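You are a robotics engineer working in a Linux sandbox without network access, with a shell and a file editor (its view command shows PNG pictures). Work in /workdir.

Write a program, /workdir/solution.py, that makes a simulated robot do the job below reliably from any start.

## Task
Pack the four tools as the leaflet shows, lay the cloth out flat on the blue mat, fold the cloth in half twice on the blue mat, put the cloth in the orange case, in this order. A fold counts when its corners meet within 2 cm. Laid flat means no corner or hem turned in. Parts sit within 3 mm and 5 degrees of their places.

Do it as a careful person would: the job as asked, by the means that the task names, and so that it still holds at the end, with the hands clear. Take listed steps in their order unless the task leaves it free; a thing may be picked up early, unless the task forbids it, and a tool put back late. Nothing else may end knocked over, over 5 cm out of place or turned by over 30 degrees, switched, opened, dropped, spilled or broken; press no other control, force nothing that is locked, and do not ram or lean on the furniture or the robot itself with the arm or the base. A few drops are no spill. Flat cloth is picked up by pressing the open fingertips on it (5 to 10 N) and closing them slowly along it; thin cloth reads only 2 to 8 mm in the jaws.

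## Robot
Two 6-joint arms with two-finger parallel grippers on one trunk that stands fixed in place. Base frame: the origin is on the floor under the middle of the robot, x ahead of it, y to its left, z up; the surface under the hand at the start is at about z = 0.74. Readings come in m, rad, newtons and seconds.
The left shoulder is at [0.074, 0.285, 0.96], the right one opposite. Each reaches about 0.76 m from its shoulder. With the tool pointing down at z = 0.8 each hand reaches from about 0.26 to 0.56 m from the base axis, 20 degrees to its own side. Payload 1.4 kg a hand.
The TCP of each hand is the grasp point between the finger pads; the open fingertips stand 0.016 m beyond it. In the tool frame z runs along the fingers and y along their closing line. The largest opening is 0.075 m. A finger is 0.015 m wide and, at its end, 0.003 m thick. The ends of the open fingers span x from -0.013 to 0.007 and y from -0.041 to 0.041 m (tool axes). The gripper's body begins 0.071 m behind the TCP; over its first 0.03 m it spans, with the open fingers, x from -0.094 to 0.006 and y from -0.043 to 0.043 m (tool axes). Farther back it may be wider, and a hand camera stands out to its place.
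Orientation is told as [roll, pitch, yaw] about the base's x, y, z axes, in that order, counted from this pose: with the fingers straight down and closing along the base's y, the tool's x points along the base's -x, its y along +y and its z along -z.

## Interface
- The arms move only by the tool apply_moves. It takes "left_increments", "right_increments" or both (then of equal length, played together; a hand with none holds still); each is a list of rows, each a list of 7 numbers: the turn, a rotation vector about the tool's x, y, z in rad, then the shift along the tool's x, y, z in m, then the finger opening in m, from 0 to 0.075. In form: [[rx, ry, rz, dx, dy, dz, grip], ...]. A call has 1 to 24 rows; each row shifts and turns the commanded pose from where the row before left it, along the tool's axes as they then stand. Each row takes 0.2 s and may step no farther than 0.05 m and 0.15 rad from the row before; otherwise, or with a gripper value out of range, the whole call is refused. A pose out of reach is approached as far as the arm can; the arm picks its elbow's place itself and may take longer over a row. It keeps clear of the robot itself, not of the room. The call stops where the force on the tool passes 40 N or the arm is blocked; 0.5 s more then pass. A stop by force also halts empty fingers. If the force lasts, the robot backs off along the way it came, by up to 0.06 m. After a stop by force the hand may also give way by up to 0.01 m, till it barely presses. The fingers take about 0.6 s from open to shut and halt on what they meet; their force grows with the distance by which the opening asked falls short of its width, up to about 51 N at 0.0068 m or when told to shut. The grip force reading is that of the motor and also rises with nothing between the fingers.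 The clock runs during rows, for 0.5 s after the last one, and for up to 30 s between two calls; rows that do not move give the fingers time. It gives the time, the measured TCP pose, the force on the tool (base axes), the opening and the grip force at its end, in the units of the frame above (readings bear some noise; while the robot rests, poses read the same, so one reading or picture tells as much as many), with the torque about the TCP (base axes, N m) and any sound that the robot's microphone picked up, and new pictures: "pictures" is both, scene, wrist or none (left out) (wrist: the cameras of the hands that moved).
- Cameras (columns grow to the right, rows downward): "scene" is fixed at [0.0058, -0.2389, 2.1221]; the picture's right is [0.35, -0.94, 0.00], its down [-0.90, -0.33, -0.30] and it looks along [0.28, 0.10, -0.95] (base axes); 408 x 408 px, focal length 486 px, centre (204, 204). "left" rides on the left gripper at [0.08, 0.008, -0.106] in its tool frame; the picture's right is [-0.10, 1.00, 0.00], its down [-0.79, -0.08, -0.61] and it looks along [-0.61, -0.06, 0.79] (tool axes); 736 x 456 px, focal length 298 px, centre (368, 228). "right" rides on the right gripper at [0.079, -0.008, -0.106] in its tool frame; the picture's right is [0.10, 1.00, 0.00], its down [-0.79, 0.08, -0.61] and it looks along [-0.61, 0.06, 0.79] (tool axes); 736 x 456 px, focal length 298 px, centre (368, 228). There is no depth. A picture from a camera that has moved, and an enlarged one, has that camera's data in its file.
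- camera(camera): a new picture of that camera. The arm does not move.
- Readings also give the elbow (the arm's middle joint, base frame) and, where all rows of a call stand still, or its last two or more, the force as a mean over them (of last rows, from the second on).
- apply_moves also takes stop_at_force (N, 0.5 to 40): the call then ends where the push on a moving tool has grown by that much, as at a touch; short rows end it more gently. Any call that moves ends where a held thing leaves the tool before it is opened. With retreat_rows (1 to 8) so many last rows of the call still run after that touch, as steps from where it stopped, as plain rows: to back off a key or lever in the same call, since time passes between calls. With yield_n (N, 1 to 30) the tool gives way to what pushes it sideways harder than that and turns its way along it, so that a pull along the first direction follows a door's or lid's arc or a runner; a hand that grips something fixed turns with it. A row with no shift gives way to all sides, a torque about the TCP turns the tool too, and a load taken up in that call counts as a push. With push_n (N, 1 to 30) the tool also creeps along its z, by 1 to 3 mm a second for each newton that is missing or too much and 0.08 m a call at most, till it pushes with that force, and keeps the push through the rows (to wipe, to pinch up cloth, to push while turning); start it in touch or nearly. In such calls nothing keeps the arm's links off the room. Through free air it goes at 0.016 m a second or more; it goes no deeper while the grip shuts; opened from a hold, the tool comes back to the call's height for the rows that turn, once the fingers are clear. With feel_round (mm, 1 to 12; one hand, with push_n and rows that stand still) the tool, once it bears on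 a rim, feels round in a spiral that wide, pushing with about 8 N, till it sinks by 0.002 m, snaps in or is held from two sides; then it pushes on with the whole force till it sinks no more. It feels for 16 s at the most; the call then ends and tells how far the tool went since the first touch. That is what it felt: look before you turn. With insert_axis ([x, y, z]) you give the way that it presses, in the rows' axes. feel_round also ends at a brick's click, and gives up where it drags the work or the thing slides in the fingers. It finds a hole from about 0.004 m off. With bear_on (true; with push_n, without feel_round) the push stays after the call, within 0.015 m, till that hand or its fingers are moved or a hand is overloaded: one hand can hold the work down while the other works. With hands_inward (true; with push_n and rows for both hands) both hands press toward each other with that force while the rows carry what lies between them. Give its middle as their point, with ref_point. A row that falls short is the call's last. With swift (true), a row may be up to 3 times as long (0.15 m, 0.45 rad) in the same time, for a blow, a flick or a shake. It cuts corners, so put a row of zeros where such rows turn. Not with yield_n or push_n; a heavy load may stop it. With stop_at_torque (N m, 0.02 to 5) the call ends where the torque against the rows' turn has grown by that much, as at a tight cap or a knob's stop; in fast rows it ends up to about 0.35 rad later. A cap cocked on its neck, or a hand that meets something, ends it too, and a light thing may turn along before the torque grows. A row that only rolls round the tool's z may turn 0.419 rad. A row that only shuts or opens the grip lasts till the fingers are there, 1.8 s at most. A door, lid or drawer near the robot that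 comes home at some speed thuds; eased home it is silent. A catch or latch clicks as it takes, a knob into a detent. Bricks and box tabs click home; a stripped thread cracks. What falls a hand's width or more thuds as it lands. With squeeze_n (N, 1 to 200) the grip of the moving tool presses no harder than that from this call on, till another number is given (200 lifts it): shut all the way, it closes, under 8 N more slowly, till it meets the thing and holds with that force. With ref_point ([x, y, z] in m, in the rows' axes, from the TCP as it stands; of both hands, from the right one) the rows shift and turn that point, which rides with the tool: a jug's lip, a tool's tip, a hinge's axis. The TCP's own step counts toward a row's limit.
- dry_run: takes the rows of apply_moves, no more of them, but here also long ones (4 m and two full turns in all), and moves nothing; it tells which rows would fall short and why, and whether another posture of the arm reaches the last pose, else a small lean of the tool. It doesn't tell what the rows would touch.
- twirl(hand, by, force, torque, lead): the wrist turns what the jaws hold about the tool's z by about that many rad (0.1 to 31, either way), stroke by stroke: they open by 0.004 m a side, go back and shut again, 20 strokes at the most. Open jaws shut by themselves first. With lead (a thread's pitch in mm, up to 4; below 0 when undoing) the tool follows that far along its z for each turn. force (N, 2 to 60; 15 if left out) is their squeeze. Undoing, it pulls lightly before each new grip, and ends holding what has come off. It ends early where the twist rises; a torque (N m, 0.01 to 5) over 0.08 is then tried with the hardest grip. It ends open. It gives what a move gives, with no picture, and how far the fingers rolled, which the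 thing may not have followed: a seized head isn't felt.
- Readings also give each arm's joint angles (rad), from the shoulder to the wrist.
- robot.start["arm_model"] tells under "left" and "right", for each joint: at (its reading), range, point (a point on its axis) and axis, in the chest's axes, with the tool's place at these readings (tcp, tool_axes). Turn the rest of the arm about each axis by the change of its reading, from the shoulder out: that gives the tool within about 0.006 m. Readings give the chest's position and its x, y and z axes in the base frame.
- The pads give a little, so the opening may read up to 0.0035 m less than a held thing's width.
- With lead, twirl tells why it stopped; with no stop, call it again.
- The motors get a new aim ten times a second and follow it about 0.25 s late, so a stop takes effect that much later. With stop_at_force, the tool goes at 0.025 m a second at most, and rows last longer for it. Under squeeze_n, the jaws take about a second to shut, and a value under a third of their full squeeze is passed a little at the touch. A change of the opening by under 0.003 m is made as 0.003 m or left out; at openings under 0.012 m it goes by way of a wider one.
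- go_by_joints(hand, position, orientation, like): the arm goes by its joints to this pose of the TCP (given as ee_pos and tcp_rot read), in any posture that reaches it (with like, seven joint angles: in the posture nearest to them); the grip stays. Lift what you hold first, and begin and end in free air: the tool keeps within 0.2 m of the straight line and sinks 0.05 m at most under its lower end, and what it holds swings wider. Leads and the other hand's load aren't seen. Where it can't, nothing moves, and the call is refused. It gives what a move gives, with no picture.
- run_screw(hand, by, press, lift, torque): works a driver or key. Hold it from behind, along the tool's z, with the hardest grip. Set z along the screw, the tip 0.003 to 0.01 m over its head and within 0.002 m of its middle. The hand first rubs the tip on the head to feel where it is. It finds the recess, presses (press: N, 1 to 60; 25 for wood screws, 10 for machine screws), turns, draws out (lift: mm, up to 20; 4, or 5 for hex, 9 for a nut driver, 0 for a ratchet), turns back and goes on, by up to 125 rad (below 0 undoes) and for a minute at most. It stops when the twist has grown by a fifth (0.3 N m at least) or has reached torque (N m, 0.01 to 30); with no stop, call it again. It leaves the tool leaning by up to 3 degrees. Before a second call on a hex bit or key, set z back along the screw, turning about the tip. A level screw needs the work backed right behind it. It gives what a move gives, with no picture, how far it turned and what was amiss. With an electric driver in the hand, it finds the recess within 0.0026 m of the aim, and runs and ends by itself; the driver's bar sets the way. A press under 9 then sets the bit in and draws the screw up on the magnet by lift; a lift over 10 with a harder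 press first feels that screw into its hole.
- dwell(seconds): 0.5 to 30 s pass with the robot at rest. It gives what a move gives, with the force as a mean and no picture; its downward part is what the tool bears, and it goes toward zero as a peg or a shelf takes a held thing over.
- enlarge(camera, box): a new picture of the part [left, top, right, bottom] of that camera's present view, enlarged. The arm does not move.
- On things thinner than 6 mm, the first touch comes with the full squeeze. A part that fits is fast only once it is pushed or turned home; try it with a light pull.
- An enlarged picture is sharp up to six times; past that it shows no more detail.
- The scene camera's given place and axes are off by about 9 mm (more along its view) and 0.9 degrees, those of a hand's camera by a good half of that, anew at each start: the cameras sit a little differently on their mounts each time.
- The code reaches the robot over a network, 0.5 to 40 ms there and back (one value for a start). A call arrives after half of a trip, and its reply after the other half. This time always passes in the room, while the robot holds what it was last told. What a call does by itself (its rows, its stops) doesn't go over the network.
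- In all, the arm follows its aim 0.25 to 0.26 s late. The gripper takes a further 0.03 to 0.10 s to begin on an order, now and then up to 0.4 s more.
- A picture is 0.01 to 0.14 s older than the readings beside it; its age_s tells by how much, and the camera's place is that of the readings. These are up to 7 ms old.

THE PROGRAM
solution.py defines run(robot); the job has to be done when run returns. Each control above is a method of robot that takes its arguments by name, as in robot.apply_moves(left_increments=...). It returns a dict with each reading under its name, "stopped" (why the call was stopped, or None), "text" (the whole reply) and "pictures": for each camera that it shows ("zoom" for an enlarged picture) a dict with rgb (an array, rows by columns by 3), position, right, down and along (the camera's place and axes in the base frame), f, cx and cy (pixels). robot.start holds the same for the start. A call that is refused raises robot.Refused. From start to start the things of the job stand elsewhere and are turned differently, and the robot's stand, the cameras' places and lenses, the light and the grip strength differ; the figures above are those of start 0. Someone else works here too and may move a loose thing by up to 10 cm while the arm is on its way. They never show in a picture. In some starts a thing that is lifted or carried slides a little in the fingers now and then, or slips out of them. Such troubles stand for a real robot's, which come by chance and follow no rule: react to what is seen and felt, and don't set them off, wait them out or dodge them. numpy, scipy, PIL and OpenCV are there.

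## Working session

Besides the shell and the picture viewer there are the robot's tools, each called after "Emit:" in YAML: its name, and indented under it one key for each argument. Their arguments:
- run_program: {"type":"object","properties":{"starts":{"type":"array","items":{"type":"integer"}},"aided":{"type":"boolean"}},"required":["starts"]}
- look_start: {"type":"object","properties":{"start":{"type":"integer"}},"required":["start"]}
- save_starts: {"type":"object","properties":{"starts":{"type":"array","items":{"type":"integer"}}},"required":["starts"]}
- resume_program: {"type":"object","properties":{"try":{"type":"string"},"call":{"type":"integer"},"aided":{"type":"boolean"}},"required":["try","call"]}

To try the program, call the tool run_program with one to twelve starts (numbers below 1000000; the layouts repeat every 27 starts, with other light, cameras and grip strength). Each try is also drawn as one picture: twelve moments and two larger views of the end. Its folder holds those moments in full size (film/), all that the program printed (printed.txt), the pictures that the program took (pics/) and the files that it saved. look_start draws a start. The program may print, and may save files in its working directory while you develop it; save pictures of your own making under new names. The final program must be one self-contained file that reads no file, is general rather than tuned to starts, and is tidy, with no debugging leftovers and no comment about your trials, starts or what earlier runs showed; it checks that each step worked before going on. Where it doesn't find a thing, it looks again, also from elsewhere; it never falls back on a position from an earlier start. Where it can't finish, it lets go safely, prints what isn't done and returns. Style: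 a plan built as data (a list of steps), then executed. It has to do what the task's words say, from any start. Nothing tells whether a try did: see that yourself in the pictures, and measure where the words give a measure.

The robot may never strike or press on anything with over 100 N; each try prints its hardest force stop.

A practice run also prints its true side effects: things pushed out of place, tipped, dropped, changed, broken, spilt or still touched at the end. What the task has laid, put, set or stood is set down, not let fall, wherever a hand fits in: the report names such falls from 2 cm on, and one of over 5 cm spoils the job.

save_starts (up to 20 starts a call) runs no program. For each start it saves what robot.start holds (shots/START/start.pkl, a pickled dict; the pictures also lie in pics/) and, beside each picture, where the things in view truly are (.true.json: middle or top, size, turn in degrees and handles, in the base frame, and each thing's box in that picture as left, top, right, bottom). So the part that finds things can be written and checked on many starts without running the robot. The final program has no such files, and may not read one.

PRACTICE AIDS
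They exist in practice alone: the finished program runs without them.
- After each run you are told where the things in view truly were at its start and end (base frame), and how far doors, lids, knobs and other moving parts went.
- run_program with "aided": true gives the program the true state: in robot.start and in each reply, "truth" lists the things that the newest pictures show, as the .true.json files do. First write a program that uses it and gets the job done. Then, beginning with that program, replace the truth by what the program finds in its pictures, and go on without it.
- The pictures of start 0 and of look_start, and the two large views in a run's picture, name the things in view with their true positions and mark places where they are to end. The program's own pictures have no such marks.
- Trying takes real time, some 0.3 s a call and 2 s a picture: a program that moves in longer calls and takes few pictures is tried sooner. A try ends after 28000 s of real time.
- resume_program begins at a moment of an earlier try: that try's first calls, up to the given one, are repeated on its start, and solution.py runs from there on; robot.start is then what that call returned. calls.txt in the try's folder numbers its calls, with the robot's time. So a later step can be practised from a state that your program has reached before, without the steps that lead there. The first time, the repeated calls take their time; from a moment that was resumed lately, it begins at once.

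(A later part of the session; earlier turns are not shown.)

```bash
cd /workdir/dev; wc -l src/*.py; cat src/75_fold.py; cat src/80_plan.py
```

```text
    80 src/05_dbg.py
   192 src/10_geometry.py
    84 src/15_shapes.py
   237 src/20_vision.py
   133 src/30_arm.py
   338 src/40_rig.py
   201 src/50_things.py
   133 src/52_bench.py
   287 src/55_packing.py
   146 src/60_sheet.py
   552 src/70_cloth.py
   286 src/75_fold.py
    47 src/80_plan.py
  2716 total
# ------------------------------------------------ folding and stowing the cloth

SLANT, SPINEWARD = along(np.radians([55, -55]))


# A folded cloth: the side of its last fold, its breadth, and how much too broad and how blunt its outline may be.
Fold = collections.namedtuple("Fold", "ahead breadth excess bluntness")
ONCE, TWICE = Fold(SLANT, CLOTH, 0.0135, 0.0115), Fold(SPINEWARD, CLOTH / 2, 0.0085, (0.0095, 0.012, 0.02, 0.0095))


def untidiness(sheet, fold):
    """How far the outline is from that of a folded cloth whose corners meet; up to one, the fold is neat."""
    square = sheet.square(fold.ahead)
    sides = unit(np.roll(square, -1, 0) - square)
    run, across = np.array([sides[0], left_of(sides[0])]) @ (sheet.rim - square[0]).T
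    flaws = ((np.ptp(across[run < 0.085]) - fold.breadth) / fold.excess, abs(np.ptp(run) - 0.158) / 0.014,
             np.abs(wrap(bearing(sides[2:]) - bearing(sides[0]), np.pi / 2)).sum() / 0.12,
             (norm(sheet.rim - square[:, None]).min(1) / fold.bluntness).max(),
             abs(2 * sheet.area * CLOTH / fold.breadth - 0.985) / 0.055)
    DBG.log("untidy", np.round(flaws, 2), round(sheet.area, 3))  #dbg
    return max(flaws)


def watch_fold(rig, fold):
    rig.sheet = watch_mat(rig)
    DBG.cloth("once" if fold is ONCE else "twice"); DBG.checkpoint(sheet_views=[v.n for v in rig.sheet.views])  #dbg
    return untidiness(rig.sheet, fold)


def check_fold(rig, fold):
    """Make sure that a fold is neat; a doubtful one may pass only when there is no time to fold afresh."""
    flaw = watch_fold(rig, fold)
    if flaw > (1 if rig.time < ALLOWANCE - TIME_TO_REFOLD else 2):
        raise Trouble("the fold is not neat")
    if flaw > 1:
        print("The corners of a fold may lie over 2 cm apart, and there is no time to fold afresh.")


def lay_doubled(rig, site, way):
    """Lay the cloth, which hangs from its middle line, on a site, with that line toward way."""
    depth = CLOTH / 2 - 0.015
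    end = site + (depth - CLOTH / 4) * way
    lay_out(rig, depth, end - (depth + 0.04) * way, end, left_of(way), doubled=True)


def fold_once(rig):
    """Lift the cloth by its middle line and lay it down doubled, at a slant that lets both hands get at it again."""
    pinches = []
    for hand, side in (("right", 0), ("left", 2)):
        spot, inward = rig.sheet.side_middle(AHEAD, side)
        can_turn = abs(wrap(bearing(inward) + bearing(SLANT) - bearing(spot - shoulder(hand)[:2]))) < 2.1
        pinches.append(Pinch(hand, spot + 0.014 * inward, left_of(inward), (2 if can_turn else -2) * inward, play=0.1, leeway=0.0))
    take_cloth(rig, rig.sheet, pinches, [(WIDE, FIRM)], exactly=True)
    DBG.cloth("pinched")  #dbg
    half = (np.abs(left_of(SLANT)) / 2 + SLANT / 4) * CLOTH
    lay_doubled(rig, site_on_mat(rig, [0.42, 0.02 + rig.mat[1] / 3], half, margin=0.009), SLANT)
    topple_ridge(rig, SIDE, SLANT)
    check_fold(rig, ONCE)


def edge_seen(view, spot, inward, level=MAT_Z):
    """Where the cloth begins on the line through a spot, and how much of it is bare up to an upper layer's edge."""
    lanes, steps = np.linspace(-0.016, 0.016, 17), np.arange(-0.035, 0.06, 0.0004)
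    pixels = view.pixels(at(spot + lanes[:, None, None] * left_of(inward) + steps[:, None] * inward, level))
    first = ndimage.median_filter((view.sample(is_yellowish(view.rgb), pixels) > 0.5).argmax(1), 5)
    if first.min() == 0:
        raise Trouble("the cloth has been moved")
    shade = np.log(view.sample(cv2.blur(view.rgb[..., :2].sum(-1), (5, 1)), pixels) + 10)
    line = np.abs(ndimage.convolve1d(shade, np.r_[0.5, [0] * 3, -1, [0] * 3, 0.5])).clip(0, 0.06)
    inside = np.arange(8, 50)
    line = np.take_along_axis(line, np.minimum(first[:, None] + inside, len(steps) - 1), 1)
    ends = [functools.reduce(lambda score, lane: ndimage.maximum_filter1d(score, 5) + lane, line[::way]) for way in (1, -1)]
    DBG.log("line", [round(0.4 * inside[end.argmax()], 1) for end in ends], round(ends[0].max() / len(lanes), 3), round(float(np.median(line)), 3))  #dbg
    bare = 0.0004 * min(inside[end.argmax()] for end in ends) * (ends[0].max() > 0.04 * len(lanes))
    return spot + np.percentile(steps[first], 75) * inward, bare


class Stance:
    """Open fingertips that stand at the cloth's rim and close along it. Their toe is the side that faces outward."""

    def __init__(self, rig, hand, spot, inward):
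        self.rig, self.hand, self.arm, self.spot, self.inward = rig, hand, rig.arms[hand], spot, inward

    def toe_offset(self, R):
        """The way from the TCP to the toe, or to the point under it if the heel is lower."""
        toe = -np.sign(R[:2, 0] @ self.inward) * TOE
        return R @ [toe, 0.0, TIP] - max(2 * toe * R[2, 0], 0) * UP

    @property
    def toe(self):
        return self.arm.pose[0] + self.toe_offset(self.arm.pose[1])

    def pose(self, toe, R):
        return at(toe, MAT_Z) - self.toe_offset(R), R

    def sight(self):
        """How far the toe stands inside the rim, and how far the upper layer ends inside it."""
        toe = self.toe
        rim, bare = edge_seen(self.rig.look(self.hand, closely=True), toe[:2], self.inward, toe[2] - 0.001)
        DBG.log("toe", self.hand, np.round([(toe[:2] - rim) @ self.inward, (toe[:2] - self.spot) @ left_of(self.inward), (rim - self.spot) @ self.inward, bare, toe[2] - MAT_Z], 4) * 1000, np.round(np.degrees(attitude(self.arm.pose[1]))))  #dbg
        return (toe[:2] - rim) @ self.inward, bare

    def take(self, R, newtons, depth, layered=False):
        """From above, set the toe down at a depth inside the rim, or inside the upper layer's edge."""
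        target = edge_seen(self.rig.look(self.hand, learn=False), self.spot, self.inward)[0] + depth * self.inward
        for _ in range(6):
            press_down(self.rig, {self.hand: self.pose(target, R)}, newtons)
            inside, bare = self.sight()
            error = np.array([inside - depth - layered * bare, (self.toe[:2] - self.spot) @ left_of(self.inward)])
            if abs(error[0]) < 0.0018 and abs(error[1]) < 0.003:
                return inside
            target = target - 0.75 * np.clip(error, -0.012, 0.012) @ [self.inward, left_of(self.inward)]
        raise Trouble("the fingers find no footing at the cloth's rim")

    def step_on_lower_layer(self, on_heel, on_toe):
        """Draw the upper layer back with the heel till the toe is over the lower one, and rock onto the toe."""
        inside = self.take(on_heel, 5.0, -0.0055, layered=True)
        target = self.toe[:2]
        for _ in range(6):
            if inside > 0.0008:
                break
            target = target + (0.002 - inside) * self.inward
            self.rig.go(self.hand, *self.arm.pressing(*self.pose(target, on_heel), 5.0, 2.0 * self.inward), step=0.005, rest=1)
            inside = self.sight()[0]
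        DBG.cloth("bared")  #dbg
        self.rig.go(self.hand, *self.arm.pressing(*self.pose(self.toe[:2], on_toe), FIRM), rows=5, rest=1)
        if self.sight()[0] < -0.0015:
            raise Trouble("the lower layer could not be bared")


def fold_again(rig):
    """Lift the doubled cloth by its short middle line and lay it down in four layers.

    A pinch takes only the layer that it stands on and what lies above, so one hand must stand on the lower layer.
    """
    middles = {"right": rig.sheet.side_middle(SLANT, 3), "left": rig.sheet.side_middle(SLANT, 1)}
    edge, crease = (Stance(rig, hand, spot + 0.004 * left_of(SLANT), inward) for hand, (spot, inward) in middles.items())
    poses = plan_pinches(rig, rig.sheet, [
        Pinch(stance.hand, stance.spot + 0.01 * stance.inward, left_of(stance.inward), weight * stance.inward, play=0.1, leeway=0.0, tilt=tilt)
        for stance, weight, tilt in ((edge, 9, 0.5), (crease, 3, 0.25))], WIDE, force=FIRM)
    if poses is None:
        raise Trouble("the hands have no room at the doubled cloth")
    on_heel, (p, R), aside = aim(attitude(poses["right"][1])[0], -0.1), poses["left"], rot_z(0.4)
    rig.travel({"right": (edge.pose(edge.spot, on_heel)[0] + 0.035 * UP, on_heel, WIDE),
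                "left": (shoulder("left") + aside @ (p - shoulder("left")) + 0.05 * UP, aside @ R, WIDE)}, rest=1)
    edge.step_on_lower_layer(on_heel, poses["right"][1])
    rig.go("left", p + 0.05 * UP, R)
    for depth in (0.0025, 0.005, 0.008):
        rig.go("left", p + 0.03 * UP, R, WIDE, rest=1)
        crease.take(R, FIRM, depth)
        close_on_cloth(rig, poses, dict.fromkeys(poses, np.zeros(3)), WIDE, FIRM)
        rig.shift(poses, 0.025 * UP, step=0.02, rest=1)
        poses = {"left": (p, R)}
        if rig.arms["left"].holding:
            break
    view = rig.look("right", learn=False)
    beneath = place((*edge.spot, bearing(edge.inward)), box(np.linspace(0.012, 0.022, 5), np.linspace(-0.015, 0.015, 9), (MAT_Z,)))
    left_behind = view.sample(is_yellowish(view.rgb), view.pixels(beneath)).mean()
    DBG.log("beneath", round(left_behind, 2), [arm.opening for arm in rig.arms.values()]); DBG.cloth("pinched"); rig.look("left", learn=False)  #dbg
    if left_behind > 0.6 or not all(arm.holding for arm in rig.arms.values()):
        raise Trouble("the doubled cloth could not be pinched")
    lay_doubled(rig, site_on_mat(rig, [max(rig.mat[0] - 0.06, 0.355), 0.02 + 0.7 * rig.mat[1]], CLOTH / 4 + 0.03), SPINEWARD)
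    topple_ridge(rig, SIDE, SPINEWARD)


def stroke_cloth(rig, hand, spot, shift, pin, force=3.5):
    """Press on the top layer at a spot and draw it along by a shift, while the other hand pins the cloth."""
    arm, way, other = rig.arms[hand], unit(shift), rig.arms[OTHER[hand]]
    poses = plan_pinches(rig, rig.sheet, [Pinch(name, where, way, play=3.0, leeway=0.0)
                                          for name, where in ((hand, spot), (other.hand, pin))], 0.0)
    if poses is None:
        raise Trouble("the hands have no room at the folded cloth")
    rig.travel({name: (p + 0.04 * UP, R, 0.0) for name, (p, R) in poses.items()})
    press_down(rig, poses, force)
    p, R = poses[other.hand]
    rig.go(other.hand, *other.pressing(at(other.pose[0], p[2]), R, 9.0, -way))
    p, R = poses[hand]
    target = goal = arm.pose[0][:2] + shift
    for _ in range(3):
        rig.go(hand, *arm.pressing(at(target, p[2]), R, force, 0.6 * force * way), step=0.008, rest=1)
        short = goal - arm.pose[0][:2]
        DBG.log("stroked", np.round(short @ np.array([way, left_of(way)]).T * 1000, 1))  #dbg
        if short @ way < 0.005:
            break
        target = target + 0.8 * short
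    rig.shift([hand], 0.03 * UP, step=0.025)
    rig.shift(poses, 0.04 * UP, step=0.025)


def neaten_packet(rig):
    """Turn the upper half about the spine's end if it juts out, and stroke the top layer taut toward the corners."""
    flaw, across = watch_fold(rig, TWICE), left_of(SPINEWARD)
    if flaw > 1 and 0.251 < rig.sheet.area < 0.28:
        _, hinge, _, end = rig.sheet.quad(SPINEWARD)
        stroke_cloth(rig, "left", end + 0.014 * (SPINEWARD - across), 0.017 * across + 0.013 * SPINEWARD,
                     hinge + 0.014 * (across - SPINEWARD))
        DBG.cloth("squared")  #dbg
        flaw = watch_fold(rig, TWICE)
    if flaw > 2:
        raise Trouble("the fold is not neat")
    corner, far = rig.sheet.square(SPINEWARD)[[0, 3]] + 0.022 * SPINEWARD
    way = unit(corner - far)
    stroke_cloth(rig, "right", corner - 0.04 * way, 0.027 * way, far + 0.022 * way)
    DBG.cloth("smoothed")  #dbg
    check_fold(rig, TWICE)


def take_spine(rig, sheet, width=0.034, bank=0.9):
    """Bank the right hand, push its lower finger along the mat to the folded cloth's spine, and shut it there."""
    def pose(angles, inside, height=0.0):
        R = aim(*parts(angles))
        lower_tip = turned(R, np.array([0.0, 0.0, TIP]) - np.sign(R[..., 2, 1:2]) * [0.0, width / 2 + 0.0035, 0.0])
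        return at(spine + inside * inward, MAT_Z + height) - lower_tip + TOE * np.abs(R[..., 2, :1]) * UP, R

    def cost(angles):
        postures = np.array([arm.joints_for(*pose(angles, *where)) for where in ((-0.015, 0.03), (0.012, 0.0))])
        return (norm((angles - wanted) / [0.5, 0.3, 0.5]) ** 2
                + 6 * rig.lack({"right": postures}, width, gap=0.014, slack=0.05).max(0) ** 2)

    arm, (spine, inward) = rig.arms["right"], sheet.side_middle(SPINEWARD, 1)
    wanted = np.array([bearing(-left_of(inward)), 0.0, bank])
    angles = minimise(cost, [wanted], 0.2)
    DBG.log("scoop", np.round(np.degrees(angles - wanted)), round(cost(angles), 2))  #dbg
    rig.travel({"right": (*pose(angles, -0.015, 0.035), width)}, rest=1)
    sheet.trimmed([rig.look("right", learn=False)], 0.85)
    press_down(rig, {"right": pose(angles, -0.012)}, 2.5)
    inside = 0.012
    for _ in range(3):
        rig.go("right", *arm.pressing(*pose(angles, inside), 2.5, 2.0 * inward), step=0.007, rest=1)
        short = (pose(angles, 0.004)[0] - arm.pose[0])[:2] @ inward
        DBG.log("slid", round(short, 4))  #dbg
        if short < 0.004:
            break
        inside += min(short, 0.012)
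    rig.set_grip("right", 0.0, rest=2)
    rig.carry([{"right": (arm.tip + at(0.008 * inward, 0.025), (angles[0], 0, 0.3))}], step=0.02, rest=1)
    if not arm.holding:
        raise Trouble("the folded cloth could not be pinched")
    return inward


def stow_cloth(rig):
    """Draw the folded cloth by its spine over the rim into the case, so low that it trails flat."""
    rig.park("left")
    find_case(rig)
    middle, inward = rig.poses[CASE.name][0][:2], take_spine(rig, rig.sheet)
    rig.look("right", learn=False); DBG.cloth("taken")  #dbg
    arm, way, drag = rig.arms["right"], -left_of(AHEAD), 0.12
    tail, last_tail = arm.tip[:2] + drag * inward, middle + (CLOTH / 4 - 0.01 - drag) * way
    reach = norm(last_tail - tail)
    curve = interpolate.CubicHermiteSpline([0, 1], [tail, last_tail], [-0.7 * reach * inward, 1.3 * reach * way])
    heading, stops = attitude(arm.pose[1])[0] - bearing(-inward), []
    for share in np.linspace(0, 1, 16)[1:]:
        forward_way = unit(curve(share, 1))
        spot = curve(share) + drag * forward_way
        height = np.interp((spot - middle) @ way, [-0.19, -0.13, -0.03, 0.03, 0.06], [0.04, 0.07, 0.075, 0.045, 0.012])
        stops.append({"right": (at(spot, MAT_Z + height), heading + bearing(forward_way))})
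    carry_cloth(rig, stops, step=0.018)
    rig.shift(["right"], np.zeros(3), grip=0.03, rows=2, rest=1)
    rig.shift(["right"], 0.08 * UP, step=0.018)
    DBG.cloth("stowed")  #dbg


def check_case(rig):
    """Make sure that the cloth lies folded on the case's floor."""
    p, R = pose = rig.poses[CASE.name]
    walls = [carried(box((x - half_x, x + half_x), (y - half_y, y + half_y), (0, top - TABLE_Z)), *pose)
             for (x, y), (half_x, half_y), top in CASE_WALLS]
    spots, views = patch_of_table(p[:2] + [0.02, 0.0], 0.11, 0.09), []
    for _ in range(3):
        views.append(rig.survey("right", spots, (0.22, 0.35), upright=2, away_from=[view.p for view in views]))
    sheet = Sheet([view.behind(walls) for view in views], FLOOR_Z + 0.004)
    DBG.log("incase", np.round(np.abs((at(sheet.rim, 0.0) - p) @ R)[:, :2].max(0), 3)); sheet.sides(-left_of(AHEAD))  #dbg
    if np.abs((at(sheet.rim, 0.0) - p) @ R)[:, :2].max() > 0.11 or not 0.21 < sheet.area < 0.32:
        raise Trouble("the cloth does not lie folded in the case")


def check_tools(rig):
    """Make sure that all tools are still down in their pockets."""
    spots, views = [chained(rig.poses[CASE.name], tool.pocket)[0] + rise * UP for tool in TOOLS for rise in (0, tool.height)], []
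    astray = TOOLS
    while astray and len(views) < 3:
        views.append(rig.survey("right", spots, (0.25, 0.45), lowest=0.92, away_from=[view.p for view in views]))
        astray = [tool for tool in astray if not is_packed(rig, tool, views[-1:])]
    if astray:
        raise Trouble("not in its pocket: " + ", ".join(tool.name for tool in astray))


# ------------------------------------------------------------------ the plan

# If a step fails, the work goes on from so many steps back; it ends once that step's tries or the time are used up.
Step = collections.namedtuple("Step", "name action back tries")
PLAN = [Step("get to know the mat and the arms", calibrate, 0, 3),
        Step("find the leaflet", find_leaflet, 0, 3),
        Step("find the case", find_case, 0, 3),
        Step("find the tools", find_tools, 0, 3),
        *[Step("pack the " + tool.name, functools.partial(pack_tool, tool=tool), 0, 2) for tool in TOOLS],
        Step("lay the cloth out flat", spread_cloth, 0, 4),
        Step("fold the cloth once", fold_once, 1, 12),
        Step("fold the cloth again", fold_again, 2, 10),
        Step("neaten the folded cloth", neaten_packet, 3, 10),
        Step("put the cloth in the case", stow_cloth, 4, 4),
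        Step("check the cloth in the case", check_case, 5, 3),
        Step("check the tools in the case", check_tools, 0, 2)]


def let_go(rig):
    """Set down what the hands hold of the cloth; if they cannot get to the mat, open them where they are."""
    try:
        put_cloth_down(rig)
    except Trouble:
        for hand, arm in rig.arms.items():
            rig.set_grip(hand, max(arm.grip, WIDE), rest=1)


def run(robot):
    rig, index, failures = Rig(robot), 0, collections.Counter()
    rig, index = DBG.begin(rig, robot)  #dbg
    while index < len(PLAN):
        step = PLAN[index]
        try:
            step.action(rig)
            index += 1
        except Exception as trouble:
            DBG.log("TROUBLE", repr(trouble), where(trouble)); DBG.cloth("failed")  #dbg
            print("Could not %s: %s." % (step.name, trouble))
            let_go(rig)
            failures[step.name] += 1
            if failures[step.name] == step.tries or rig.time > ALLOWANCE:
                print("Not done: %s." % "; ".join(step.name for step in PLAN[index:]))
                return
            index -= step.back
    print("All done.")
```

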